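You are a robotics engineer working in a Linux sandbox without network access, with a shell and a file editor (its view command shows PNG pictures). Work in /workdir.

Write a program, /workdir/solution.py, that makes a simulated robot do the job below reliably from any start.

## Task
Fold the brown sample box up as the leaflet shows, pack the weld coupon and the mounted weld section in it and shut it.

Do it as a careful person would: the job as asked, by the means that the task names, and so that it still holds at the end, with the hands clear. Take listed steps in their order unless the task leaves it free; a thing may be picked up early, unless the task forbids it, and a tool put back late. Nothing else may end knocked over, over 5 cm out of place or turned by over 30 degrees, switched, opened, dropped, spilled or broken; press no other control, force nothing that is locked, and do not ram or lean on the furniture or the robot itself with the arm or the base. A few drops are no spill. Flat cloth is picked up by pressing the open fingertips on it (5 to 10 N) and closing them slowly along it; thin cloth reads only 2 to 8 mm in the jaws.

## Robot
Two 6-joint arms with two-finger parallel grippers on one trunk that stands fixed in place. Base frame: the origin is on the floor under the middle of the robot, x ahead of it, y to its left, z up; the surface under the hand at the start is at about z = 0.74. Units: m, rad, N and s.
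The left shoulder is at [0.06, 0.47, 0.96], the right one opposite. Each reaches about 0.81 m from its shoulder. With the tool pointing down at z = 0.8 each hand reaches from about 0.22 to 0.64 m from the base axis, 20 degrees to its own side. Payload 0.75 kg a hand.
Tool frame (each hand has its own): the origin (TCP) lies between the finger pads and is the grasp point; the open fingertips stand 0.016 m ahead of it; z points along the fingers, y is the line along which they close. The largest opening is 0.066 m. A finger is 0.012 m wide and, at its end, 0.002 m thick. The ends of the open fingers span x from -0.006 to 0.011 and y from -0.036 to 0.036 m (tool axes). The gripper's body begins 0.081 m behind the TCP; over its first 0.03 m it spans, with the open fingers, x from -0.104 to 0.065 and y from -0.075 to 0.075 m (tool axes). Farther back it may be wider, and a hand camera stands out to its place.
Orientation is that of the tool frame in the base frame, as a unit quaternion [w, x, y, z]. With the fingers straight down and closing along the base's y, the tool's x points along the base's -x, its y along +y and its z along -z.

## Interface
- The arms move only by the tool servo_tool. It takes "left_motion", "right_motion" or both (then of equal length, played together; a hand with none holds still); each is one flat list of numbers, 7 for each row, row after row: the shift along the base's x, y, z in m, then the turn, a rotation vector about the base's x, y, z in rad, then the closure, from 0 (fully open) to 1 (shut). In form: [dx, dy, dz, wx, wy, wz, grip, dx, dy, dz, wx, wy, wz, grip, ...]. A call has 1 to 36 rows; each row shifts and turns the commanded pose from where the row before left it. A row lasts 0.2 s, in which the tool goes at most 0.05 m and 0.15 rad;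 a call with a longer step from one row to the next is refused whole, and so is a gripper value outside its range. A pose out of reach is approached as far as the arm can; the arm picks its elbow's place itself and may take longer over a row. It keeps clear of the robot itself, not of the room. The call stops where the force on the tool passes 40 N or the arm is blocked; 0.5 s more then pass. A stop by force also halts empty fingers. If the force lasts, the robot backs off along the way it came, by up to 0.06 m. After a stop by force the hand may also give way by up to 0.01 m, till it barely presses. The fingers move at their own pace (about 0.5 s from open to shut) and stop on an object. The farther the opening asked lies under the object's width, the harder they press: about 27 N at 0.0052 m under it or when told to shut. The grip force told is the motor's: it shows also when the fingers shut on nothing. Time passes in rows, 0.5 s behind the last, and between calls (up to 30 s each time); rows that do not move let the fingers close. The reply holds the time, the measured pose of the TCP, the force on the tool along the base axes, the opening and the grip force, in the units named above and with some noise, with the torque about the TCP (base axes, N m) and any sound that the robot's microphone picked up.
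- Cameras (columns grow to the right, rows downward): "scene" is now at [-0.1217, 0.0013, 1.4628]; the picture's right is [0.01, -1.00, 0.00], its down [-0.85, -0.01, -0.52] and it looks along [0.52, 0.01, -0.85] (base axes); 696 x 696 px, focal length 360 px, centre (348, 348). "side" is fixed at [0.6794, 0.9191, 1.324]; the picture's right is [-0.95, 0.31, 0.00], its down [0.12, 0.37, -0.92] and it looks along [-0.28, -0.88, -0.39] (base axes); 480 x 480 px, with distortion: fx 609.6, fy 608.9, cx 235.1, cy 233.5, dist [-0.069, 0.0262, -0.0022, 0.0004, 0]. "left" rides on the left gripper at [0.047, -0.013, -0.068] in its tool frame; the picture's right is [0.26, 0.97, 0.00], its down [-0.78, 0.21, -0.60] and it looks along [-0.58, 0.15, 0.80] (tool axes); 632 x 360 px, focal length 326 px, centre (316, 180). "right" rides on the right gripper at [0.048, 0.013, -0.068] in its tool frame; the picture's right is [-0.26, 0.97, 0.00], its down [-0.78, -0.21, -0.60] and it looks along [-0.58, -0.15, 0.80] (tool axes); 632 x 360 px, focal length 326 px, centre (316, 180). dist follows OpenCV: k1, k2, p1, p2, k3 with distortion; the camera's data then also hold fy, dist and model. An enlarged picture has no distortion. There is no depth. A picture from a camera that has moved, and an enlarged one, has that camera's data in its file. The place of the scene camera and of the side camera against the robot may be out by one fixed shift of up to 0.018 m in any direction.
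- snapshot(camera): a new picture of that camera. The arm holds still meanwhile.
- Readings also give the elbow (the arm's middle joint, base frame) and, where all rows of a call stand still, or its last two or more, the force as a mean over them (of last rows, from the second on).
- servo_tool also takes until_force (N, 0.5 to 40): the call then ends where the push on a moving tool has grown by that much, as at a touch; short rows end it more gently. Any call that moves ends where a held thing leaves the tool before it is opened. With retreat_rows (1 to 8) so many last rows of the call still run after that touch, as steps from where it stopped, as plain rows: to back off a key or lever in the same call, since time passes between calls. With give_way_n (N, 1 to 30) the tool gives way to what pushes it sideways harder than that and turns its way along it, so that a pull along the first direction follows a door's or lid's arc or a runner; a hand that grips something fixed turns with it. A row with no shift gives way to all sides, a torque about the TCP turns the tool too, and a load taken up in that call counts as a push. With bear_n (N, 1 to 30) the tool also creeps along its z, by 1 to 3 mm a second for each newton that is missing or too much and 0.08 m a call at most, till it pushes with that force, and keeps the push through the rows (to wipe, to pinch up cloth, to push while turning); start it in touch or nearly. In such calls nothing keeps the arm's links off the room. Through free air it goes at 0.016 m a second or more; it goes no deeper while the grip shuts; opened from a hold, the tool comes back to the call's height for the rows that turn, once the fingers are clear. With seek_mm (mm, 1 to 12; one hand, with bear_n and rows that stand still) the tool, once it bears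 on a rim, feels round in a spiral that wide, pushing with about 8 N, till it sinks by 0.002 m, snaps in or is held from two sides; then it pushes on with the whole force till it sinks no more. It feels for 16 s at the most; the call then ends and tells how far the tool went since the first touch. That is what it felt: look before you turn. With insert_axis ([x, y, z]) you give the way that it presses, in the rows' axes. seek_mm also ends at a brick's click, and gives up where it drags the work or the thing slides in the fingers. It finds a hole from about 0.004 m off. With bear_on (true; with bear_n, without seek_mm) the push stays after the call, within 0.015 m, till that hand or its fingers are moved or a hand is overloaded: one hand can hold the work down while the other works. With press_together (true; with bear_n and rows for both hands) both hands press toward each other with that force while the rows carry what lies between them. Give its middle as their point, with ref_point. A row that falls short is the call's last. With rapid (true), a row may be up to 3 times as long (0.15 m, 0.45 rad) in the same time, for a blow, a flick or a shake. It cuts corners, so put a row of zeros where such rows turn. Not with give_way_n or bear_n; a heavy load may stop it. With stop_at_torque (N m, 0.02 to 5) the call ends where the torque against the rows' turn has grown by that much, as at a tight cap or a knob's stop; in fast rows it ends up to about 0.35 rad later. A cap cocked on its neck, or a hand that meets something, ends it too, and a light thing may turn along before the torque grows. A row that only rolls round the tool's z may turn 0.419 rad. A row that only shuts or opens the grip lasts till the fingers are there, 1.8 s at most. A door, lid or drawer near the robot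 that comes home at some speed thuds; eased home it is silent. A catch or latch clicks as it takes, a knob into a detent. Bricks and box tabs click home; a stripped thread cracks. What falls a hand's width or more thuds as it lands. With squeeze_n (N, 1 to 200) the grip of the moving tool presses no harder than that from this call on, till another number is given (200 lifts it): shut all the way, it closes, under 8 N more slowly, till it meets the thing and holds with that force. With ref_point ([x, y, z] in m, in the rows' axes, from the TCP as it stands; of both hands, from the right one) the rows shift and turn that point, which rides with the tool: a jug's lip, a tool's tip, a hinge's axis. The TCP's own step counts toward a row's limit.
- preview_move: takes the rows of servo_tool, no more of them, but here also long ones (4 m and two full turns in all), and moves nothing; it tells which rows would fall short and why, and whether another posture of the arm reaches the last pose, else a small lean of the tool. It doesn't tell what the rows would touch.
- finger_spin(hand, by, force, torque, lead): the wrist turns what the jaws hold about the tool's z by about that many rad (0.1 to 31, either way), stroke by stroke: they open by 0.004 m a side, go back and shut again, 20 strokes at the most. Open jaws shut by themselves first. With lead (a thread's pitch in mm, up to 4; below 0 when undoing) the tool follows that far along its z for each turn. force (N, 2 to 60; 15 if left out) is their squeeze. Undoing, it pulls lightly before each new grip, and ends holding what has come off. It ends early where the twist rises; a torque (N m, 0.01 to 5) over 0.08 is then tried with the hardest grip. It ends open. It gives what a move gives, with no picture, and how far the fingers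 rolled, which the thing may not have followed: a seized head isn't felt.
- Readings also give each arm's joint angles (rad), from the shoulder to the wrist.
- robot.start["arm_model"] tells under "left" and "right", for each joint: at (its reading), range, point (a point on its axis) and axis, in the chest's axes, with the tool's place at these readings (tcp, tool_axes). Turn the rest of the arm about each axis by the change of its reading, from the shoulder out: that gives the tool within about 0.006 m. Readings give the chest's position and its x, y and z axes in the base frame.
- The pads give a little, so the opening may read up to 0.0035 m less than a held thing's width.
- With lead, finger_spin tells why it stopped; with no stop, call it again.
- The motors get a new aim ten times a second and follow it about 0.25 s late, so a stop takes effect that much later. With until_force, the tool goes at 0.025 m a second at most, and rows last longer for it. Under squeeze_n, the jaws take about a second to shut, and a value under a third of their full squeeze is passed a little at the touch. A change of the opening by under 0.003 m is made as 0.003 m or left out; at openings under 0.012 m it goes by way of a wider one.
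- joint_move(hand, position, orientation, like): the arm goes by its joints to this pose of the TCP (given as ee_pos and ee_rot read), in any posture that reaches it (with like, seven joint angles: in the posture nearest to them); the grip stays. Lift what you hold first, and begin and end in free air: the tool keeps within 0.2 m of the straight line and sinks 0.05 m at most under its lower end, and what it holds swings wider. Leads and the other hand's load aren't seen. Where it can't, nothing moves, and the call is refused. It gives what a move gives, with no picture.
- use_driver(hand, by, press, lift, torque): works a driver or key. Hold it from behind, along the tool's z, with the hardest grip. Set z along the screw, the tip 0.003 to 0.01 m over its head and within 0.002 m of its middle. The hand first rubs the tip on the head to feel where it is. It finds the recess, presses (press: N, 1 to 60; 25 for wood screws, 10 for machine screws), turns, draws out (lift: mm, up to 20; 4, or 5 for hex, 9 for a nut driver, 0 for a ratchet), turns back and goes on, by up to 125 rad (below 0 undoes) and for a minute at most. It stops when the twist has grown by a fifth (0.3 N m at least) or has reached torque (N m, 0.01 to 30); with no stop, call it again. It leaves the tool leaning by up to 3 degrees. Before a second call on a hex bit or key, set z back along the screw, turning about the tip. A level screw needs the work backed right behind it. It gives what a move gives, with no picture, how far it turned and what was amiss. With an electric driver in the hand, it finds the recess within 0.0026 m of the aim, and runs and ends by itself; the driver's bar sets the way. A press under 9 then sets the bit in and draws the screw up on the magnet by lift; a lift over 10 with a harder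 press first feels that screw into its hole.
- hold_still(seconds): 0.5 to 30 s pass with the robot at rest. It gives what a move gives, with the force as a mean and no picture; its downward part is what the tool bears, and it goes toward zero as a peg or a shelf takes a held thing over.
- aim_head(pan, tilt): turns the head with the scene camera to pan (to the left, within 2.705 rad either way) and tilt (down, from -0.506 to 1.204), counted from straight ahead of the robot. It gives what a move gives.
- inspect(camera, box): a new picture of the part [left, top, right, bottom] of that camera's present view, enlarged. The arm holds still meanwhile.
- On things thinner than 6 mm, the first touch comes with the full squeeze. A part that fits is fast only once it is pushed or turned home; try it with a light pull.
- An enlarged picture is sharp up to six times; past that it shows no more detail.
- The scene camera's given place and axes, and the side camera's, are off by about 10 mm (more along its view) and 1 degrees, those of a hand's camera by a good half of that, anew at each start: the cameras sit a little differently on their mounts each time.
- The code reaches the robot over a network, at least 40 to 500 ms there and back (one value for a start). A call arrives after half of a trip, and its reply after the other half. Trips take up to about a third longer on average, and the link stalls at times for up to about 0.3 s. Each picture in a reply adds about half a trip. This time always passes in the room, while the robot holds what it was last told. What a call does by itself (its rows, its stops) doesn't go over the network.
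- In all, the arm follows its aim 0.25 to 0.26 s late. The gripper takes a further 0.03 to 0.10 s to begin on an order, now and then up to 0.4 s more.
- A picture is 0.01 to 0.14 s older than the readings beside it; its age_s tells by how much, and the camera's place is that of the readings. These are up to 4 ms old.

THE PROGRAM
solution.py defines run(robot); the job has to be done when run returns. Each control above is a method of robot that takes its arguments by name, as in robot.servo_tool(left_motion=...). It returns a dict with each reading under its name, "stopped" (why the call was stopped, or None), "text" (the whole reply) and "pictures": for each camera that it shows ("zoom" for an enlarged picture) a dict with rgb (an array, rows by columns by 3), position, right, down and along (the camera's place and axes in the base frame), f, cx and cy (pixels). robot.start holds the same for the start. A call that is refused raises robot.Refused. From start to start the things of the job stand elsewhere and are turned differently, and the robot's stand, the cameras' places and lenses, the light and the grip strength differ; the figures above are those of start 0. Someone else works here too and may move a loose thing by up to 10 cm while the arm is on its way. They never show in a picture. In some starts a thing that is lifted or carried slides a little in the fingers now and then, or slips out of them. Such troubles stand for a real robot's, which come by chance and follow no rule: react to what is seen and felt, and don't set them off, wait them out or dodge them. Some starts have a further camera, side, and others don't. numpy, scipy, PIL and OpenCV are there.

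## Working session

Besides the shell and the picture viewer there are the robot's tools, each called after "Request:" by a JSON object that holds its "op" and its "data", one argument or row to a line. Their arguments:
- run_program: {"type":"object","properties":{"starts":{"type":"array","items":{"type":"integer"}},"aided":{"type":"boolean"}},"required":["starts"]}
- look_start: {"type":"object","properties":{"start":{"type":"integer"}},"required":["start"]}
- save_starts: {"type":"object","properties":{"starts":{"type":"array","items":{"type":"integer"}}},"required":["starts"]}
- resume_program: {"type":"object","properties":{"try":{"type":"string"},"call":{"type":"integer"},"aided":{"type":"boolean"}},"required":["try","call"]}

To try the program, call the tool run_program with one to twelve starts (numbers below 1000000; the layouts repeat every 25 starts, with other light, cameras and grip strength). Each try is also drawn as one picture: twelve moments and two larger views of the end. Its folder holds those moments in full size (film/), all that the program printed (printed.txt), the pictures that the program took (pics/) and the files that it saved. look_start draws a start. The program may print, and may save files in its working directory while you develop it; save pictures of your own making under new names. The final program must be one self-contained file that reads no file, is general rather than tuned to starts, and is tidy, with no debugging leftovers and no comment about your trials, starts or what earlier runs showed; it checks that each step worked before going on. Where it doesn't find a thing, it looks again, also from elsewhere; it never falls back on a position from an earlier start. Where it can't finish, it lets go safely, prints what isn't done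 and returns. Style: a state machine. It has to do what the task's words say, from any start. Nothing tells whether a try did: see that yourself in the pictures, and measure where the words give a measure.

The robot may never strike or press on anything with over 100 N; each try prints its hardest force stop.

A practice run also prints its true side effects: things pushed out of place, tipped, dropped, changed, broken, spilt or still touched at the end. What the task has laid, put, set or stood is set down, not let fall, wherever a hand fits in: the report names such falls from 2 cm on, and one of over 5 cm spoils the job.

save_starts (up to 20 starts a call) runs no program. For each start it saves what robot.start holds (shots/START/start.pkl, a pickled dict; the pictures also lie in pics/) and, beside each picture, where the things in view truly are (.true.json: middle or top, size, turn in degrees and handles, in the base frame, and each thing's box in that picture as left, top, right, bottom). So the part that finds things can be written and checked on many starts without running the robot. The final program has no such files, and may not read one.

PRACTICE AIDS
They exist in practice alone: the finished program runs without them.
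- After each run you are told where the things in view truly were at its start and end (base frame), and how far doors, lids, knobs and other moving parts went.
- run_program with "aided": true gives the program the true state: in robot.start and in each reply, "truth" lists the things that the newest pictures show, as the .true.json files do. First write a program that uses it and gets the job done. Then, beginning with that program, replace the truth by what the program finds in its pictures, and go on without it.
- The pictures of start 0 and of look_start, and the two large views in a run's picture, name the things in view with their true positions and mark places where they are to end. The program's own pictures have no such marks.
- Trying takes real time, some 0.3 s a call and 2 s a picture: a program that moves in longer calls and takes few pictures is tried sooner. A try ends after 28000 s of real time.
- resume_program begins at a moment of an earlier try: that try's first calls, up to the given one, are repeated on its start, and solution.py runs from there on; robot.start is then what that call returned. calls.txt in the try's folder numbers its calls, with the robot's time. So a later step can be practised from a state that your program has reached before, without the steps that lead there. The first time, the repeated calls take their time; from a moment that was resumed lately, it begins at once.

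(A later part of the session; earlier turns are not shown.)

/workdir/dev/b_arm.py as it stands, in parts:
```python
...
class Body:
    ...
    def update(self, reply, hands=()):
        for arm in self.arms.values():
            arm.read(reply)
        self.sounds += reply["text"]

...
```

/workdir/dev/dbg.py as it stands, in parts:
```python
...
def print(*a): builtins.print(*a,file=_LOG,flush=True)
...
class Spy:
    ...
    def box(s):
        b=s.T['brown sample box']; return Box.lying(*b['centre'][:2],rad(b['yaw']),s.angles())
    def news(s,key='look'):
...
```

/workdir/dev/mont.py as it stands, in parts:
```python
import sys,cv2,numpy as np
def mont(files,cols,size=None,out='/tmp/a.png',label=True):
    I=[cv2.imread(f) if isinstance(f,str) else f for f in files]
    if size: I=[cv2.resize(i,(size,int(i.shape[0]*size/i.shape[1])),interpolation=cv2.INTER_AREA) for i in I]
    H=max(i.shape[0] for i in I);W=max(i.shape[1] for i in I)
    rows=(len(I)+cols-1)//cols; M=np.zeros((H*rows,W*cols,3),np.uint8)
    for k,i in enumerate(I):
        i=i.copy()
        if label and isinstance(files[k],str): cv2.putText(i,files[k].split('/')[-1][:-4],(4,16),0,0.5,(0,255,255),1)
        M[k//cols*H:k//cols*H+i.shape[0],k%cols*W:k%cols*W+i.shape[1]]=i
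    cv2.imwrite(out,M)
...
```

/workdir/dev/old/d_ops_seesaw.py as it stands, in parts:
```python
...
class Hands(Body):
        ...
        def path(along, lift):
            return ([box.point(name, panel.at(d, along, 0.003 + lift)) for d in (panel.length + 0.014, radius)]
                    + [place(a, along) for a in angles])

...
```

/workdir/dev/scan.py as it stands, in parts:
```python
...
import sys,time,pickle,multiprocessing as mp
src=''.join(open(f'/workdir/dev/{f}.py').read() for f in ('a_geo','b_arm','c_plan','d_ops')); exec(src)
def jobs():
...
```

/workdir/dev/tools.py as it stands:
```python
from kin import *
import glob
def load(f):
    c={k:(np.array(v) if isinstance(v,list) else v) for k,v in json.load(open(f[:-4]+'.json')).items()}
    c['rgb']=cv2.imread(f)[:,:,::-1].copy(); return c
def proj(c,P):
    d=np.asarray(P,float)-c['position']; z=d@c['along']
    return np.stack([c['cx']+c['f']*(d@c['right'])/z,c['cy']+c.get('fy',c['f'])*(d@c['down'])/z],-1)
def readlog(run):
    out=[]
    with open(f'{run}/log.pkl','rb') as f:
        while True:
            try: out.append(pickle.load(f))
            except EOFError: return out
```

```bash
cd /workdir/dev; cat > /tmp/top.py <<'E'
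import sys; sys.path.insert(0,'/workdir/dev')
from tools import *
tiles=[]
for s in range(25):
    c=load(f'/workdir/shots/{s}/pics/000_scene.png')
    k=0.005
    X,Y=np.meshgrid(np.arange(1.0,0.0,-k),np.arange(0.8,-0.8,-k),indexing='ij')
    u=proj(c,np.stack([X,Y,0*X+0.74],-1)).astype(np.float32)
    im=cv2.remap(c['rgb'],u[...,0],u[...,1],cv2.INTER_LINEAR)[:,:,::-1].copy()
    for x in (0.2,0.4,0.6,0.8):
        for y in (-0.6,-0.4,-0.2,0,0.2,0.4,0.6): cv2.circle(im,(int((0.8-y)/k),int((1-x)/k)),1,(0,0,255) if y else (0,255,255),-1)
    cv2.putText(im,str(s),(3,14),0,0.5,(0,255,255),2); tiles.append(im)
    T={}
    for f in glob.glob(f'/workdir/shots/{s}/pics/*.true.json'):
        d=json.load(open(f)); T.update({t['name']:t for t in (d if isinstance(d,list) else d['things'])})
    print(s,*[f"{n[-6:]}({T[n]['centre'][0]:.2f},{T[n]['centre'][1]:.2f},{T[n]['yaw']:.0f})" for n in ('brown sample box','sample box leaflet','weld coupon','mounted weld section') if n in T])
cv2.imwrite('/tmp/a.png',np.vstack([np.hstack(tiles[i:i+5]) for i in range(0,25,5)]))
E
python3 /tmp/top.py
```

```text
0 le box(0.43,-0.22,137) eaflet(0.56,-0.45,-137) coupon(0.43,0.09,-180) ection(0.38,0.01,178)
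1 le box(0.42,-0.06,-173) coupon(0.36,0.22,52) ection(0.57,0.28,3)
2 le box(0.44,-0.08,-162) coupon(0.51,0.35,-161) ection(0.58,0.23,-120)
3 le box(0.44,-0.05,155) coupon(0.41,0.26,-85) ection(0.45,0.36,32)
4 le box(0.47,0.01,171) coupon(0.34,0.26,82) ection(0.48,0.26,166)
5 le box(0.41,0.00,164) coupon(0.46,0.27,-8) ection(0.32,0.21,-73)
6 le box(0.43,-0.06,-154) coupon(0.64,0.20,-98) ection(0.49,0.24,114)
7 le box(0.49,0.04,161) coupon(0.31,0.31,-59) ection(0.58,0.29,57)
8 le box(0.40,-0.03,-159) coupon(0.39,0.25,166) ection(0.53,0.21,-122)
9 le box(0.36,-0.18,164) coupon(0.52,0.05,12) ection(0.67,0.14,95)
10 le box(0.43,-0.08,180) coupon(0.43,0.28,43) ection(0.58,0.30,-99)
11 le box(0.43,0.04,165) coupon(0.57,0.25,-176) ection(0.34,0.29,-17)
12 le box(0.45,0.01,-177) coupon(0.42,0.28,57) ection(0.52,0.31,-54)
13 le box(0.40,-0.01,-152) coupon(0.52,0.28,-127) ection(0.39,0.31,140)
14 le box(0.37,-0.10,136) coupon(0.56,0.10,-24) ection(0.62,0.18,108)
15 le box(0.34,-0.08,-36) coupon(0.52,0.42,169) ection(0.35,0.33,161)
16 le box(0.47,-0.05,-162) coupon(0.49,0.31,-148) ection(0.51,0.22,113)
17 le box(0.34,-0.15,157) eaflet(0.65,-0.36,-114) coupon(0.63,0.12,97) ection(0.62,-0.09,-150)
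18 le box(0.41,-0.03,151) coupon(0.41,0.28,-66) ection(0.55,0.22,-41)
19 le box(0.37,-0.01,144) coupon(0.42,0.22,0) ection(0.48,0.30,20)
20 le box(0.38,-0.14,128) coupon(0.56,0.19,22) ection(0.59,0.09,29)
21 le box(0.37,-0.01,-156) coupon(0.31,0.23,5) ection(0.43,0.24,84)
22 le box(0.31,0.01,160) coupon(0.27,0.30,-58) ection(0.56,0.23,-172)
23 le box(0.35,-0.00,-166) coupon(0.41,0.26,-159) ection(0.50,0.24,-51)
24 le box(0.46,-0.07,174) coupon(0.47,0.22,-7) ection(0.36,0.29,101)
```

View /tmp/a.png

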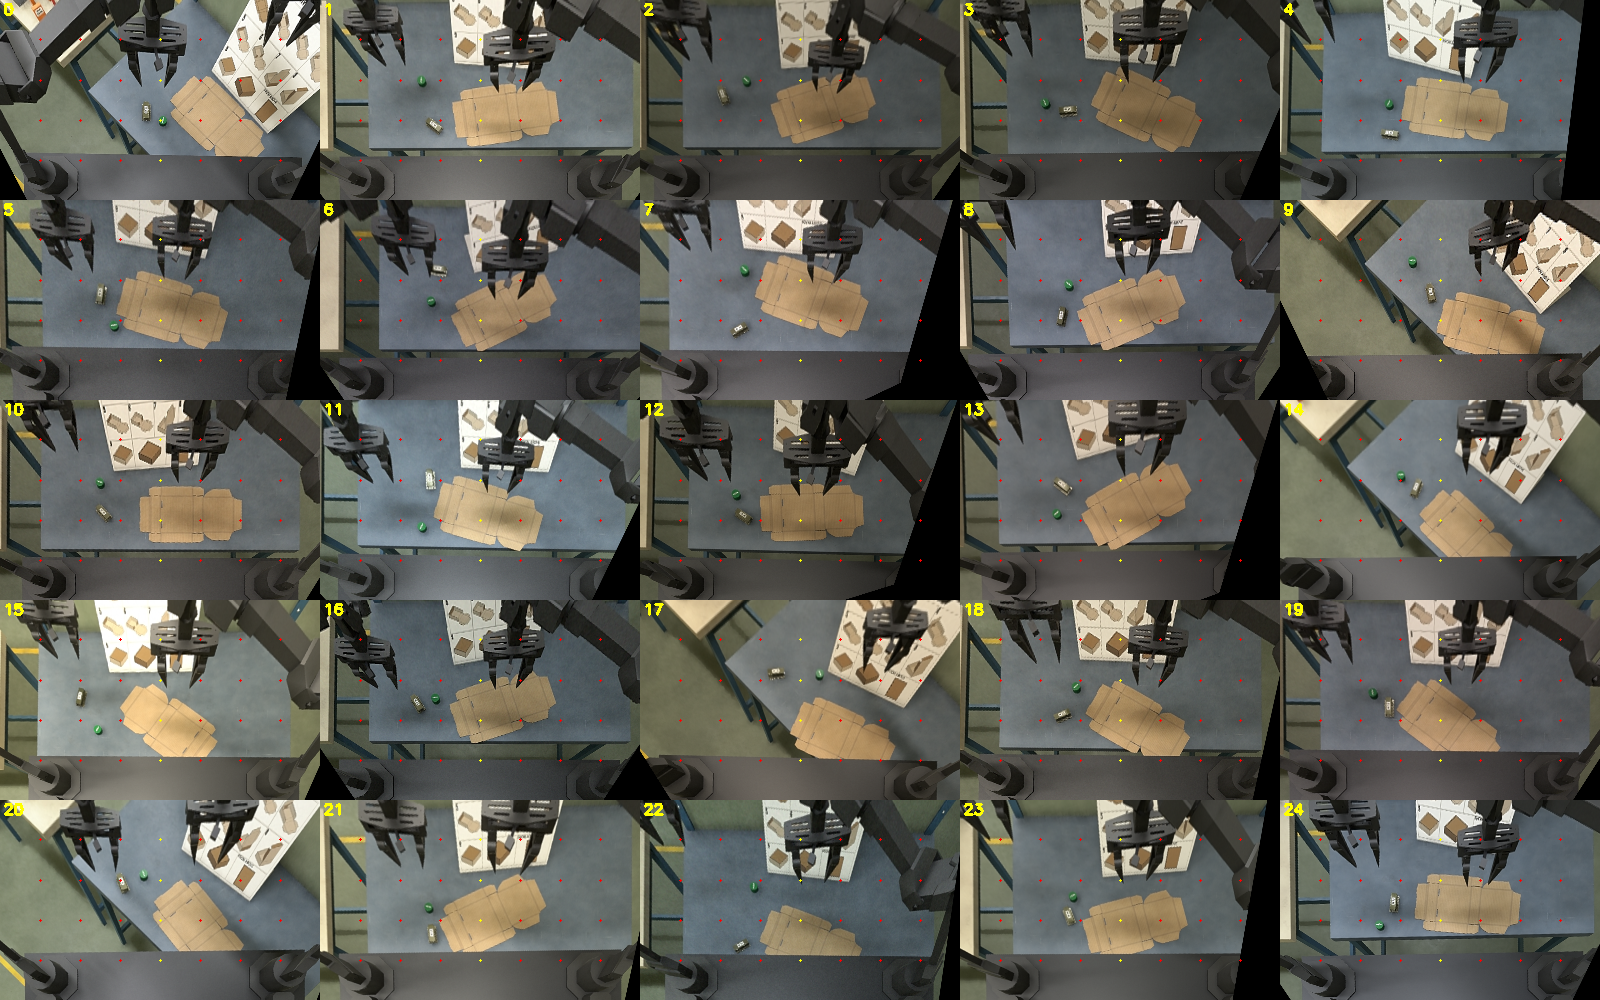

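```bash
cd /workdir/dev; ls -la . old old/v1; cat mk.sh; cat a_geo.py
```

```text
.:
total 108
drwxr-xr-x 3 agent agent  4096 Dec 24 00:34 .
drwxr-xr-x 8 agent agent  4096 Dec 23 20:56 ..
-rw-r--r-- 1 agent agent 11228 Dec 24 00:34 a_geo.py
-rw-r--r-- 1 agent agent  6961 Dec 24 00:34 b_arm.py
-rw-r--r-- 1 agent agent  6923 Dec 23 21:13 base.py
-rw-r--r-- 1 agent agent  7120 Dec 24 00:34 c_plan.py
-rw-r--r-- 1 agent agent 17516 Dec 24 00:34 d_ops.py
-rw-r--r-- 1 agent agent  3569 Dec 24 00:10 dbg.py
-rw-r--r-- 1 agent agent  2050 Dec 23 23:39 fake.py
-rw-r--r-- 1 agent agent  2326 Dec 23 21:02 kin.py
-rwxr-xr-x 1 agent agent   375 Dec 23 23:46 last.sh
-rwxr-xr-x 1 agent agent   137 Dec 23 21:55 mk.sh
-rw-r--r-- 1 agent agent   735 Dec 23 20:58 mont.py
drwxr-xr-x 3 agent agent  4096 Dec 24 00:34 old
-rw-r--r-- 1 agent agent  2543 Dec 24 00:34 scan.py
-rw-r--r-- 1 agent agent   549 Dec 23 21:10 tools.py
-rw-r--r-- 1 agent agent   569 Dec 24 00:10 x_common.py

old:
total 76
drwxr-xr-x 3 agent agent  4096 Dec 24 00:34 .
drwxr-xr-x 3 agent agent  4096 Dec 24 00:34 ..
-rw-r--r-- 1 agent agent 10827 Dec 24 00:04 d_ops_seesaw.py
-rw-r--r-- 1 agent agent   852 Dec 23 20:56 e1.py
-rw-r--r-- 1 agent agent   245 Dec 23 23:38 e10.py
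-rw-r--r-- 1 agent agent  1954 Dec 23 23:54 e11.py
-rw-r--r-- 1 agent agent   573 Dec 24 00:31 e12.py
-rw-r--r-- 1 agent agent  1447 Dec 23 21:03 e2.py
-rw-r--r-- 1 agent agent  1439 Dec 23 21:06 e3.py
-rw-r--r-- 1 agent agent  2104 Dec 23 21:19 e4.py
-rw-r--r-- 1 agent agent  2525 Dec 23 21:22 e5.py
-rw-r--r-- 1 agent agent  2484 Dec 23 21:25 e6.py
-rw-r--r-- 1 agent agent  4330 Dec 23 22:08 e7.py
-rw-r--r-- 1 agent agent  1139 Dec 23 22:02 e8.py
-rw-r--r-- 1 agent agent  2555 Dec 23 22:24 e9.py
drwxr-xr-x 2 agent agent  4096 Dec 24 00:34 v1

old/v1:
total 64
drwxr-xr-x 2 agent agent  4096 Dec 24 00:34 .
drwxr-xr-x 3 agent agent  4096 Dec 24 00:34 ..
-rw-r--r-- 1 agent agent 10149 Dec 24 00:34 a_geo.py
-rw-r--r-- 1 agent agent  6177 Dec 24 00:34 b_arm.py
-rw-r--r-- 1 agent agent  5293 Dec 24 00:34 c_plan.py
-rw-r--r-- 1 agent agent 18555 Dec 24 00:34 d_ops.py
-rw-r--r-- 1 agent agent  3569 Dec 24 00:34 dbg.py
-rw-r--r-- 1 agent agent   569 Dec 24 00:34 x_common.py
#!/bin/bash
cd /workdir/dev; cat a_geo.py b_arm.py c_plan.py d_ops.py dbg.py "$@" > ../solution.py; python3 -m py_compile ../solution.py
import cv2
import numpy as np
from scipy.spatial import ConvexHull
from scipy.spatial.transform import Rotation

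MM = 1e-3
TABLE = 0.74
UP = np.array([0.0, 0.0, 1.0])
HANDS = ("left", "right")
rad, deg = np.radians, np.degrees


# ---------------------------------------------------------------- geometry

def unit(v):
    v = np.asarray(v, float)
    return v / np.linalg.norm(v, axis=-1, keepdims=True)


def rot(v):
    return Rotation.from_rotvec(np.array(v, float)).as_matrix()


def rotvec(R):
    return Rotation.from_matrix(np.array(R)).as_rotvec()


def turn(axis, angle):
    """Rotation matrices about the x (0), y (1) or z (2) axis, for one angle or many."""
    c, s = np.cos(angle), np.sin(angle)
    i, j = (axis + 1) % 3, (axis + 2) % 3
    R = np.zeros(np.shape(angle) + (3, 3))
    R[..., axis, axis] = 1
    R[..., i, i], R[..., j, j], R[..., j, i], R[..., i, j] = c, c, s, -s
    return R


def frame(z, y):
    """Tool orientation with the fingers along z, closing as nearly as may be along y."""
    z = unit(z)
    y = unit(y - z * np.sum(y * z, -1, keepdims=True))
    return np.stack([np.cross(y, z), y, z], -1)


def wrap(angle):
    return (angle + np.pi) % (2 * np.pi) - np.pi


def other(hand):
    return HANDS[hand == "left"]


def outline_points(corners, step):
    corners = np.asarray(corners, float)
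    return np.vstack([np.linspace(a, b, max(1, int(np.ceil(np.linalg.norm(b - a) / step))), endpoint=False)
                      for a, b in zip(corners, np.roll(corners, -1, 0))])


class Solid:
    """A convex body: tells how far points lie outside it, and has points of its own."""

    def __init__(self, corners, step=0.015):
        corners = np.asarray(corners, float)
        hull = ConvexHull(corners)
        self.planes = np.unique(hull.equations.round(5), axis=0)
        edges = {tuple(sorted((t[i], t[i - 1]))) for t in hull.simplices for i in range(3)}
        self.points = np.unique(np.vstack([outline_points(corners[list(e)], step) for e in edges]).round(5), axis=0)
        self.corners = corners

    @classmethod
    def block(cls, xs, ys, zs, step=0.015):
        return cls([(x * MM, y * MM, z * MM) for x in xs for y in ys for z in zs], step)

    def distance(self, points):
        return (points @ self.planes[:, :3].T + self.planes[:, 3]).max(-1)


# ---------------------------------------------------------------- the arms' shape

SHOULDER = {"left": np.array([0.06, 0.47, 0.96]), "right": np.array([0.06, -0.47, 0.96])}
UPPER_ARM, FOREARM, HAND_LENGTH, ELBOW_SET = np.hypot(0.06, 0.3), 0.3, 0.1997, np.arctan2(0.06, 0.3)
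OPENING, TIP = 0.066, np.array([0.0025, 0.0, 0.016])
PLATFORM = Solid.block((-200, 185), (-620, 620), (770, 835), 1)
PALM = [Solid.block((-37, 37), (-75, 75), (-108, -81)), Solid.block((-32, 32), (-28, 28), (-215, -108), 0.025),
        Solid.block((-104, -37), (-25, 25), (-155, -95), 0.025), Solid.block((37, 66), (-28, 28), (-100, -66), 0.025)]
PALM_POINTS = np.vstack([part.points for part in PALM])
PALM_CORNERS = np.vstack([part.corners for part in PALM])
FINGER = {side: Solid([((2.5 + k * half) * MM, side * y * MM, z * MM) for k in (-1, 1)
                       for z, half, ys in ((16, 5, (0, 2)), (-37, 22, (4, 24)), (-59, 29, (6, 26)), (-81, 29, (6, 26)))
                       for y in ys], 0.006) for side in (-1, 1)}


def fingertip(side, grip):
    """The inner edge of one fingertip (side -1 or 1), or the middle between both (0), in the tool's frame."""
    return TIP + [0, side * OPENING / 2 * (1 - grip), 0]


def finger_points(side, grip):
    return FINGER[side].points + fingertip(side, grip) - TIP


def hand_points(grip):
    return np.vstack([PALM_POINTS, finger_points(-1, grip), finger_points(1, grip)])


def finger_gap(side, grip, points):
    return FINGER[side].distance(points - fingertip(side, grip) + TIP).min()


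def palm_gap(points):
    return min(part.distance(points).min() for part in PALM)


def hand_gap(grip, points):
    """How near these points, given in the tool's frame, come to the hand."""
    return min(palm_gap(points), finger_gap(-1, grip, points), finger_gap(1, grip, points))


def forward(hand, q):
    """TCP, orientation, and the six joints' axes and places."""
    waist = turn(2, q[0])
    elbow = SHOULDER[hand] + waist @ turn(1, q[1] + ELBOW_SET)[:, 2] * UPPER_ARM
    fore = waist @ turn(1, q[1] + q[2])
    wrist = elbow + fore[:, 2] * FOREARM
    rolled = fore @ turn(2, q[3])
    R = rolled @ turn(1, q[4]) @ turn(2, q[5])
    axes = np.array([UP, waist[:, 1], waist[:, 1], fore[:, 2], rolled[:, 1], R[:, 2]])
    places = np.array([SHOULDER[hand], SHOULDER[hand], elbow, wrist, wrist, wrist])
    return wrist + R[:, 2] * HAND_LENGTH, R, axes, places


def inverse(hand, p, R):
    """Joint angles for one TCP pose or many; an arm that falls short comes out stretched."""
    w = p - R[..., 2] * HAND_LENGTH - SHOULDER[hand]
    c = np.clip((np.sum(w * w, -1) - UPPER_ARM ** 2 - FOREARM ** 2) / (2 * UPPER_ARM * FOREARM), -1, 1)
    bend = np.arccos(c)
    waist = np.arctan2(w[..., 1], w[..., 0])
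    lean = (np.arctan2(np.hypot(w[..., 0], w[..., 1]), w[..., 2])
            - np.arctan2(FOREARM * np.sin(bend), UPPER_ARM + FOREARM * c))
    M = np.swapaxes(turn(2, waist) @ turn(1, lean + bend), -1, -2) @ R
    return np.stack([waist, lean - ELBOW_SET, bend + ELBOW_SET, np.arctan2(M[..., 1, 2], M[..., 0, 2]),
                     np.arccos(np.clip(M[..., 2, 2], -1, 1)), np.arctan2(M[..., 2, 1], -M[..., 2, 0])], -1)


def jacobian(hand, q, point):
    _, _, axes, places = forward(hand, q)
    return np.vstack([np.cross(axes, point - places).T, axes.T])


def strain(q):
    """Cost of a posture: grows toward a stretched elbow, a straight wrist and the joints' ends."""
    bend, roll, pitch, spin = deg(q[..., 2] - ELBOW_SET), abs(deg(q[..., 3])), deg(q[..., 4]), abs(deg(q[..., 5]))
    cost = 0
    for value, easy, limit in ((bend, 40, 14), (pitch, 26, 8), (pitch, 105, 122), (roll, 120, 166), (spin, 135, 168)):
        x = np.maximum(0, (value - easy) / (limit - easy))
        cost = cost + np.where(x > 1, np.inf, 2 * x ** 2)
    return cost


# ---------------------------------------------------------------- the box's shape

CARD, FLEX = 0.0028, 7.0


class Panel:
    """One panel of the flat blank, in mm about the floor's middle, with y toward the lid."""

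    def __init__(self, parent, out, hinge, corners):
        self.parent, self.out = parent, np.array([*out, 0.0])
        self.axis = np.cross(self.out, UP)
        self.corners = np.array([(x, y, 0.0) for x, y in corners]) * MM
        self.hinge = self.out * hinge * MM
        self.hinge = self.hinge + self.axis * np.mean(self.corners @ self.axis)
        self.length = np.max((self.corners - self.hinge) @ self.out)
        self.width = np.ptp(self.corners @ self.axis)
        self.solid = Solid(np.vstack([self.corners + UP * CARD / 2, self.corners - UP * CARD / 2]), 1)
        middle = self.corners.mean(0)
        self.points = np.vstack([outline_points(middle + (self.corners - middle) * k, step)
                                 for k, step in ((1, 0.007), (0.65, 0.014), (0.3, 0.014))])

    def at(self, out, along=0.0, up=0.0):
        return self.hinge + self.out * out + self.axis * along + UP * up


def make_panels():
    def mirrored(half):
        return half + [(-x, y) for x, y in reversed(half)]

    panels = {
        "floor": Panel(None, (0, 1), 0, mirrored([(91.5, -81.5), (91.5, 81.5)])),
        "front wall": Panel("floor", (0, -1), 81.5, mirrored([(93, -129.6), (93, -81.5)])),
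        "wall top": Panel("front wall", (0, -1), 129.6, mirrored([(89, -136.3), (89, -129.6)])),
        "inner wall": Panel("wall top", (0, -1), 136.3, mirrored(
            [(33.5, -181.2), (33.5, -184.4), (69, -184.4), (69, -181.2), (86.4, -181.2), (89, -136.3)])),
        "back wall": Panel("floor", (0, 1), 81.5, mirrored([(91.5, 81.5), (91.5, 129.7)])),
        "lid": Panel("back wall", (0, 1), 129.7, mirrored([(87.5, 129.7), (87.5, 282.6)])),
        "flap": Panel("lid", (0, 1), 282.6, mirrored([(81.9, 282.6), (70.5, 322.5)]))}
    for name, s in (("right", 1), ("left", -1)):
        def add(part, parent, out, hinge, corners):
            panels[f"{name} {part}"] = Panel(parent, out, hinge, [(s * x, y) for x, y in corners][::s])

        add("side", "floor", (s, 0), 91.5, [(91.5, -78.5), (139.8, -78.5), (139.8, 78.5), (91.5, 78.5)])
        add("front ear", f"{name} side", (0, -1), 78.3,
            [(95, -137.3), (128.2, -137.3), (137.8, -117.5), (137.8, -78.3), (95, -78.3)])
        add("back ear", f"{name} side", (0, 1), 78.3,
            [(95, 78.3), (137.8, 78.3), (137.8, 113.6), (127.7, 133.4), (95, 133.4)])
        add("wing", "lid", (s, 0), 87, [(87, 135.7), (94.7, 137.4), (103.5, 142.7), (111.2, 152.3), (118.8, 164.6),
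                                        (126.9, 179.5), (126.9, 260.5), (87, 275.5)])
    return panels


PANELS = make_panels()


class Box:
    """The box's shape with each crease folded by so many degrees, in a frame that stands under the floor's middle."""

    def __init__(self, angles=None, R=np.eye(3), p=UP * (TABLE + CARD / 2)):
        self.angles = {**{name: 0.0 for name in PANELS if name != "floor"}, **(angles or {})}
        self.frames = {"floor": (R, p)}

    def folded(self, angles):
        return Box({**self.angles, **angles}, *self.frames["floor"])

    def rocked(self, angle):
        """The box as it is with the raised lid pressed down by this angle: the crease gives, then the tray rises."""
        give = min(angle, FLEX)
        back, pivot = turn(0, -rad(angle - give)), self.point("lid", PANELS["lid"].hinge)
        R, p = self.frames["floor"]
        return Box({**self.angles, "lid": self.angles["lid"] - give}, back @ R, pivot + back @ (p - pivot))

    def frame(self, name):
        if name not in self.frames:
            panel = PANELS[name]
            R, p = self.frame(panel.parent)
            fold = rot(panel.axis * rad(self.angles[name]))
            self.frames[name] = R @ fold, p + R @ (panel.hinge - fold @ panel.hinge)
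        return self.frames[name]

    def point(self, name, flat_point):
        R, p = self.frame(name)
        return flat_point @ R.T + p

    def cloud(self, names=PANELS):
        return np.vstack([self.point(name, PANELS[name].points) for name in names])


def spot(x, y, z=2.8):
    """A place in the box's frame, in mm and with z counted from the table."""
    return np.array([x, y, z]) * MM + UP * TABLE


def flat(x, y, z=1.4):
    """A place on the blank, in mm and with z counted from the middle of the card."""
    return np.array([x, y, z]) * MM


class Place:
    """Where something stands on the table."""

    def __init__(self, x=0.0, y=0.0, yaw=0.0):
        self.p, self.yaw, self.R = np.array([x, y, 0.0]), yaw, turn(2, yaw)

    def world(self, points):
        return points @ self.R.T + self.p

    def local(self, points):
        return (points - self.p) @ self.R

    def toward(self, goal, share):
        return Place(*(self.p + (goal.p - self.p) * share)[:2], self.yaw + wrap(goal.yaw - self.yaw) * share)

    def apart(self, goal):
        return np.linalg.norm(goal.p - self.p) + 0.15 * abs(wrap(goal.yaw - self.yaw))
```

```bash
cd /workdir/dev; cat b_arm.py c_plan.py
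```

```text
# ---------------------------------------------------------------- driving the soft arms

STIFFNESS = np.array([65.0, 250.0, 200.0, 60.0, 100.0, 8.0])
SAG = np.array([0.0, 2.07, 1.8, 10.5, 3.5, 0.0]) * 1e-3
STICTION = np.array([1.5, 4.7, 6.3, 2.5, 2.4, 1.9]) * 1e-3
LOAD_STICTION = np.array([0.0, 0.96, 0.0, 0.0, 0.0, 0.0]) * 1e-3


def weight_torque(hand, q):
    _, R, axes, places = forward(hand, q)
    elbow, wrist = places[2], places[3]
    links = ((0.3 * SHOULDER[hand] + 0.7 * elbow, 0.9, 2), ((elbow + wrist) / 2, 1.2, 3), (wrist + R[:, 2] * 0.09, 0.9, 6))
    return sum(np.sum(axes * np.cross(centre - places, -UP * 9.81 * mass), 1) * (np.arange(6) < joints)
               for centre, mass, joints in links)


def joint_steps(corners):
    return np.vstack([np.linspace(a, b, int(np.abs((b - a) / [0.06, 0.07, 0.1, 0.13, 0.13, 0.13]).max()) + 2)[1:]
                      for a, b in zip(corners, corners[1:])])


class Trouble(Exception):
    """A move that cannot be made, or did not go as it should."""


class Arm:
    """One arm. Goals are for a point on the tool, in the work's frame; the command leads them by what friction and load take."""

    def __init__(self, hand, reply):
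        self.hand, self.point, self.work, self.offset = hand, TIP, Place(), np.zeros(3)
        self.read(reply)
        self.grip = float(np.clip(1 - self.width / OPENING, 0, 1))
        self.lag, self.bias = np.zeros(6), np.zeros(6)
        self.restart()

    def read(self, reply):
        w, x, y, z = reply[self.hand + "_ee_rot"]
        self.p, self.R = np.array(reply[self.hand + "_ee_pos"]), Rotation.from_quat([x, y, z, w]).as_matrix()
        self.q = inverse(self.hand, self.p, self.R)
        self.force, self.width = np.array(reply[self.hand + "_force"]), reply[self.hand + "_gripper_width"]

    def restart(self):
        self.command = self.goal = (self.p, self.R)
        self.push, self.bias = np.zeros(3), np.zeros(6)

    @property
    def tip(self):
        return self.work.local(self.p + self.R @ self.point + self.offset)

    @property
    def aim(self):
        return self.work.local(self.goal[0] + self.goal[1] @ self.point + self.offset)

    @property
    def error(self):
        return self.tip - self.aim

    def register(self):
        """In free air, takes what is left of the error as a mistake about the pose that the robot was commanded to."""
        self.command = (self.command[0] + self.p - self.goal[0], self.command[1] @ self.goal[1].T @ self.R)
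        self.goal = (self.p, self.R)

    def anchor(self, mask=np.eye(3)):
        """Takes the place where the tool has been stopped as its goal."""
        self.goal = (self.goal[0] + self.work.R @ mask @ self.error, self.goal[1])

    def correct(self, gain=0.9, mask=np.eye(3)):
        twist = rotvec(self.goal[1] @ self.R.T) * gain
        self.bias = self.bias + np.r_[-gain * self.work.R @ mask @ self.error - np.cross(twist, self.R @ self.point), twist]

    def joint_way(self, goals, grip):
        """Waypoints that carry the arm through these joint angles, along straight lines in joint space."""
        poses = [forward(self.hand, q)[:2] for q in joint_steps([inverse(self.hand, *self.goal), *goals])]
        return [dict(to=self.work.local(p + R @ self.point + self.offset), R=self.work.R.T @ R, grip=grip, step=0.05)
                for p, R in poses]

    def rows(self, way):
        """Rows for a list of waypoints: to, R, grip, push, and step or rows to pace them."""
        rows = []
        q = inverse(self.hand, *self.goal)
        for w in way:
            R, push, grip = self.goal[1], self.push, self.grip
            start = self.goal[0] + R @ self.point
            shift = self.work.R @ (w["to"] - self.aim) if "to" in w else np.zeros(3)
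            swing = rotvec(self.work.R @ w["R"] @ R.T) if "R" in w else np.zeros(3)
            n = int(max(w.get("rows", 1), np.ceil(np.linalg.norm(shift) / w.get("step", 0.04) - 1e-6),
                        np.ceil(np.linalg.norm(swing) / 0.13 - 1e-6)))
            for k in np.arange(1, n + 1) / n:
                tip, Rk = start + shift * k, rot(swing * k) @ R
                self.goal = (tip - Rk @ self.point, Rk)
                self.push = push + (w.get("push", push) - push) * k
                self.grip = grip + (w.get("grip", grip) - grip) * k
                before, q = q, inverse(self.hand, *self.goal)
                self.lag = np.clip(self.lag + (q - before) / 0.003, -1, 1)
                if "heading" in w:
                    motion = np.linalg.pinv(jacobian(self.hand, q, tip), 0.01) @ np.r_[self.work.R @ w["heading"], 0, 0, 0]
                    self.lag = np.clip(motion * 2, -1, 1)
                weight = weight_torque(self.hand, q)
                lead = ((STICTION + LOAD_STICTION * abs(weight)) * self.lag - SAG * weight
                        + jacobian(self.hand, q, tip)[:3].T @ self.work.R @ self.push / STIFFNESS)
                lead = self.bias + jacobian(self.hand, q, self.goal[0]) @ lead
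                command = (self.goal[0] + lead[:3], rot(lead[3:]) @ Rk)
                d, r = command[0] - self.command[0], rotvec(command[1] @ self.command[1].T)
                parts = int(max(1, np.ceil(np.linalg.norm(d) / 0.0495), np.ceil(np.linalg.norm(r) / 0.149)))
                rows += [[*d / parts, *r / parts, float(np.clip(self.grip, 0, 1))]] * parts
                self.command = command
        return rows


class Body:
    """Both arms, and the calls that move them."""

    def __init__(self, robot):
        self.robot = robot
        self.arms = {hand: Arm(hand, robot.start) for hand in HANDS}
        self.sounds = ""

    def move(self, ways, **options):
        rows = {hand: self.arms[hand].rows(way) for hand, way in ways.items()}
        count = max(map(len, rows.values())) + 1
        for hand in rows:
            rows[hand] += [[0.0] * 6 + rows[hand][-1][6:]] * (count - len(rows[hand]))
        for first in range(0, count, 36):
            reply = self.robot.servo_tool(**{hand + "_motion": [float(x) for row in r[first:first + 36] for x in row]
                                             for hand, r in rows.items()}, **options)
            self.update(reply, ways)
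            if reply["stopped"]:
                for hand in rows:
                    self.arms[hand].restart()
                raise Trouble(reply["stopped"])

    def update(self, reply, hands=()):
        for arm in self.arms.values():
            arm.read(reply)
        self.sounds += reply["text"]

    def settle(self, *hands, within=0.001, tries=3):
        for _ in range(tries):
            astray = [hand for hand in hands if np.linalg.norm(self.arms[hand].error) > within]
            if not astray:
                return
            for hand in astray:
                self.arms[hand].correct()
            self.move({hand: [{}] for hand in astray})

    def wait(self, seconds):
        self.update(self.robot.hold_still(seconds=seconds))


# ---------------------------------------------------------------- choosing how to hold the hands

HOVER = 0.10
HOME = {hand: inverse(hand, np.array([0.27, s * 0.42, 1.03]), frame(-UP, np.array([s * 0.2, 1.0, 0.0])))
        for hand, s in (("left", 1), ("right", -1))}


def tool_directions(tilts, step=15):
    return np.array([[np.sin(t) * np.cos(a), np.sin(t) * np.sin(a), -np.cos(t)]
                     for t in rad(tilts) for a in rad(np.arange(0, 360 if t else 1, step))])


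def any_roll(directions, step=30):
    return np.array([frame(z, np.array([0.0, 1.0, 0.0])) @ turn(2, a)
                     for z in directions for a in rad(np.arange(0, 360, step))])


def overhang(R, side, grip):
    """How far the lowest corner of a fingertip lies under its inner edge."""
    corners = np.vstack([FINGER[s].corners - TIP for s in ((side,) if side else (-1, 1))])
    return -(corners @ R[2]).min()


def crowding(gap, wanted):
    return np.where(gap < 0, np.inf, 4 * np.maximum(0, 1 - gap / wanted) ** 2)


def room_gap(hand, q, points, scenery):
    """How near the forearm and these points of the hand come to the things around."""
    places = forward(hand, q)[3]
    forearm = np.linspace(places[2], places[3], 6)
    return min(min(thing.distance(points).min(), thing.distance(forearm).min() - 0.04) for thing in scenery)


class Stroke:
    """One way for a hand to do a piece of work: a fixed orientation, and a path for one fingertip or for both (side 0)."""

    def __init__(self, R, side, grip, path, cost=0.0, **details):
        self.R, self.side, self.grip, self.path, self.cost = R, side, grip, np.array(path), cost
        self.point = fingertip(side, grip)
        self.tcps = self.path - R @ self.point
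        self.__dict__.update(details)

    def gap(self, others):
        """How near this hand comes to another that rests at the end of its stroke."""
        points = hand_points(others.grip) @ others.R.T + others.tcps[-1]
        tcps = np.vstack([self.tcps, self.tcps[[0, -1]] + UP * HOVER / 2])
        return hand_gap(self.grip, (points - tcps[:, None]) @ self.R)


class Choices:
    """The strokes that one hand may choose from. For each step of their paths, `boxes` has the box as it will then be."""

    def __init__(self, strokes, boxes, touched):
        self.strokes = list(strokes)
        self.R = np.array([k.R for k in self.strokes])
        tcps = np.array([k.tcps for k in self.strokes])
        self.tcps = np.concatenate([tcps, tcps[:, [0, -1]] + UP * HOVER], 1)
        self.corners = PALM_CORNERS @ self.R.transpose(0, 2, 1)
        low = self.corners[..., 2].min(1) + tcps[..., 2].min(1) - TABLE
        self.cost = np.array([k.cost for k in self.strokes]) + crowding(low - 0.004, 0.02)
        self.clouds = [(box.cloud(), box.cloud([n for n in PANELS if n not in touched])) for box in boxes]
        self.checked = np.zeros(len(self.strokes), bool)

    def check_box(self, i):
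        """Adds the cost of coming near the box, on the way down, at work and on the way up."""
        k = self.strokes[i]
        steps = list(zip(k.tcps, self.clouds)) + [(k.tcps[j] + UP * HOVER * up, self.clouds[j]) for j in (0, -1) for up in (0.3, 0.7)]
        palm = finger = np.inf
        for tcp, clouds in steps:
            whole, rest = ((cloud - tcp) @ k.R for cloud in clouds)
            palm = min(palm, palm_gap(whole))
            finger = min(finger, *(finger_gap(side, k.grip, rest if k.side in (0, side) else whole) for side in (-1, 1)))
        self.cost[i] += crowding(palm - 0.003, 0.02) + crowding(finger - 0.002, 0.008)
        self.checked[i] = True

    def reach(self, hand, place):
        """For all strokes: the cost of the arm's posture, and its joint angles."""
        cost = np.full(len(self.strokes), np.inf)
        tcps, R = place.world(self.tcps), place.R @ self.R
        wrists = tcps - R[:, None, :, 2] * HAND_LENGTH - SHOULDER[hand]
        near = np.isfinite(self.cost) & (np.linalg.norm(wrists, axis=-1).max(1) < UPPER_ARM + FOREARM)
        q = np.zeros(tcps.shape[:2] + (6,))
        q[near] = inverse(hand, tcps[near], R[near, None])
        strains = strain(q[near])
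        cost[near] = np.maximum(strains[:, :-2].max(1), 0.3 * strains[:, -2:].max(1))
        cost[np.ptp(q[..., 3:], axis=1).max(1) > 2.4] = np.inf
        near = np.isfinite(cost)
        corners = (self.corners[near] @ place.R.T)[:, None] + tcps[near][:, [0, -3], None]
        cost[near] += crowding(PLATFORM.distance(corners).min((1, 2)) - 0.008, 0.02) / 2
        return cost, q

    def shortlist(self, hand, place, scenery, count):
        """The cheapest strokes that keep clear of the box and the things around, each with its cost."""
        reach, joints = self.reach(hand, place)
        order, kept = np.argsort(reach + self.cost), []
        for i in order[:6 * count]:
            if not np.isfinite(reach[i] + self.cost[i]):
                break
            if not self.checked[i]:
                self.check_box(i)
            if np.isfinite(self.cost[i]):
                k = self.strokes[i]
                points = hand_points(k.grip) @ k.R.T
                gap = min(room_gap(hand, joints[i, j], place.world(points + k.tcps[j]), scenery)
                          for j in {0, len(k.tcps) // 2, len(k.tcps) - 1})
                cost = reach[i] + self.cost[i] + crowding(gap - 0.008, 0.025)
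                if np.isfinite(cost):
                    kept.append((float(cost), i))
                    if sum(c <= reach[i] + self.cost[i] + 0.3 for c, _ in kept) >= count:
                        break
        return sorted(kept)[:count]


class Job:
    """A piece of work for a working hand and a holding hand, planned in the box's frame."""

    def __init__(self, workers, holders):
        self.workers, self.holders, self.gaps = workers, holders, {}

    def bound(self, place):
        """A quick guess at the cost with the box standing here, never too high."""
        least = {(choices, hand): (choices.reach(hand, place)[0] + choices.cost).min()
                 for choices in (self.workers, self.holders) for hand in HANDS}
        return min(least[self.workers, hand] + least[self.holders, other(hand)] for hand in HANDS)

    def plan(self, place, scenery):
        """The cost, the working hand, its stroke and the other hand's; the cost is infinite where there is no way."""
        best = (np.inf, None, None, None)
        for hand in HANDS:
            workers = self.workers.shortlist(hand, place, scenery, 14)
            holders = self.holders.shortlist(other(hand), place, scenery, 50) if workers else []
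            for cost, i, j in sorted((a + b, i, j) for a, i in workers for b, j in holders):
                if cost >= best[0]:
                    break
                worker, holder = self.workers.strokes[i], self.holders.strokes[j]
                if (i, j) not in self.gaps:
                    self.gaps[i, j] = float(crowding(worker.gap(holder) - 0.015, 0.03))
                if cost + self.gaps[i, j] < best[0]:
                    best = (cost + self.gaps[i, j], hand, worker, holder)
        return best
```

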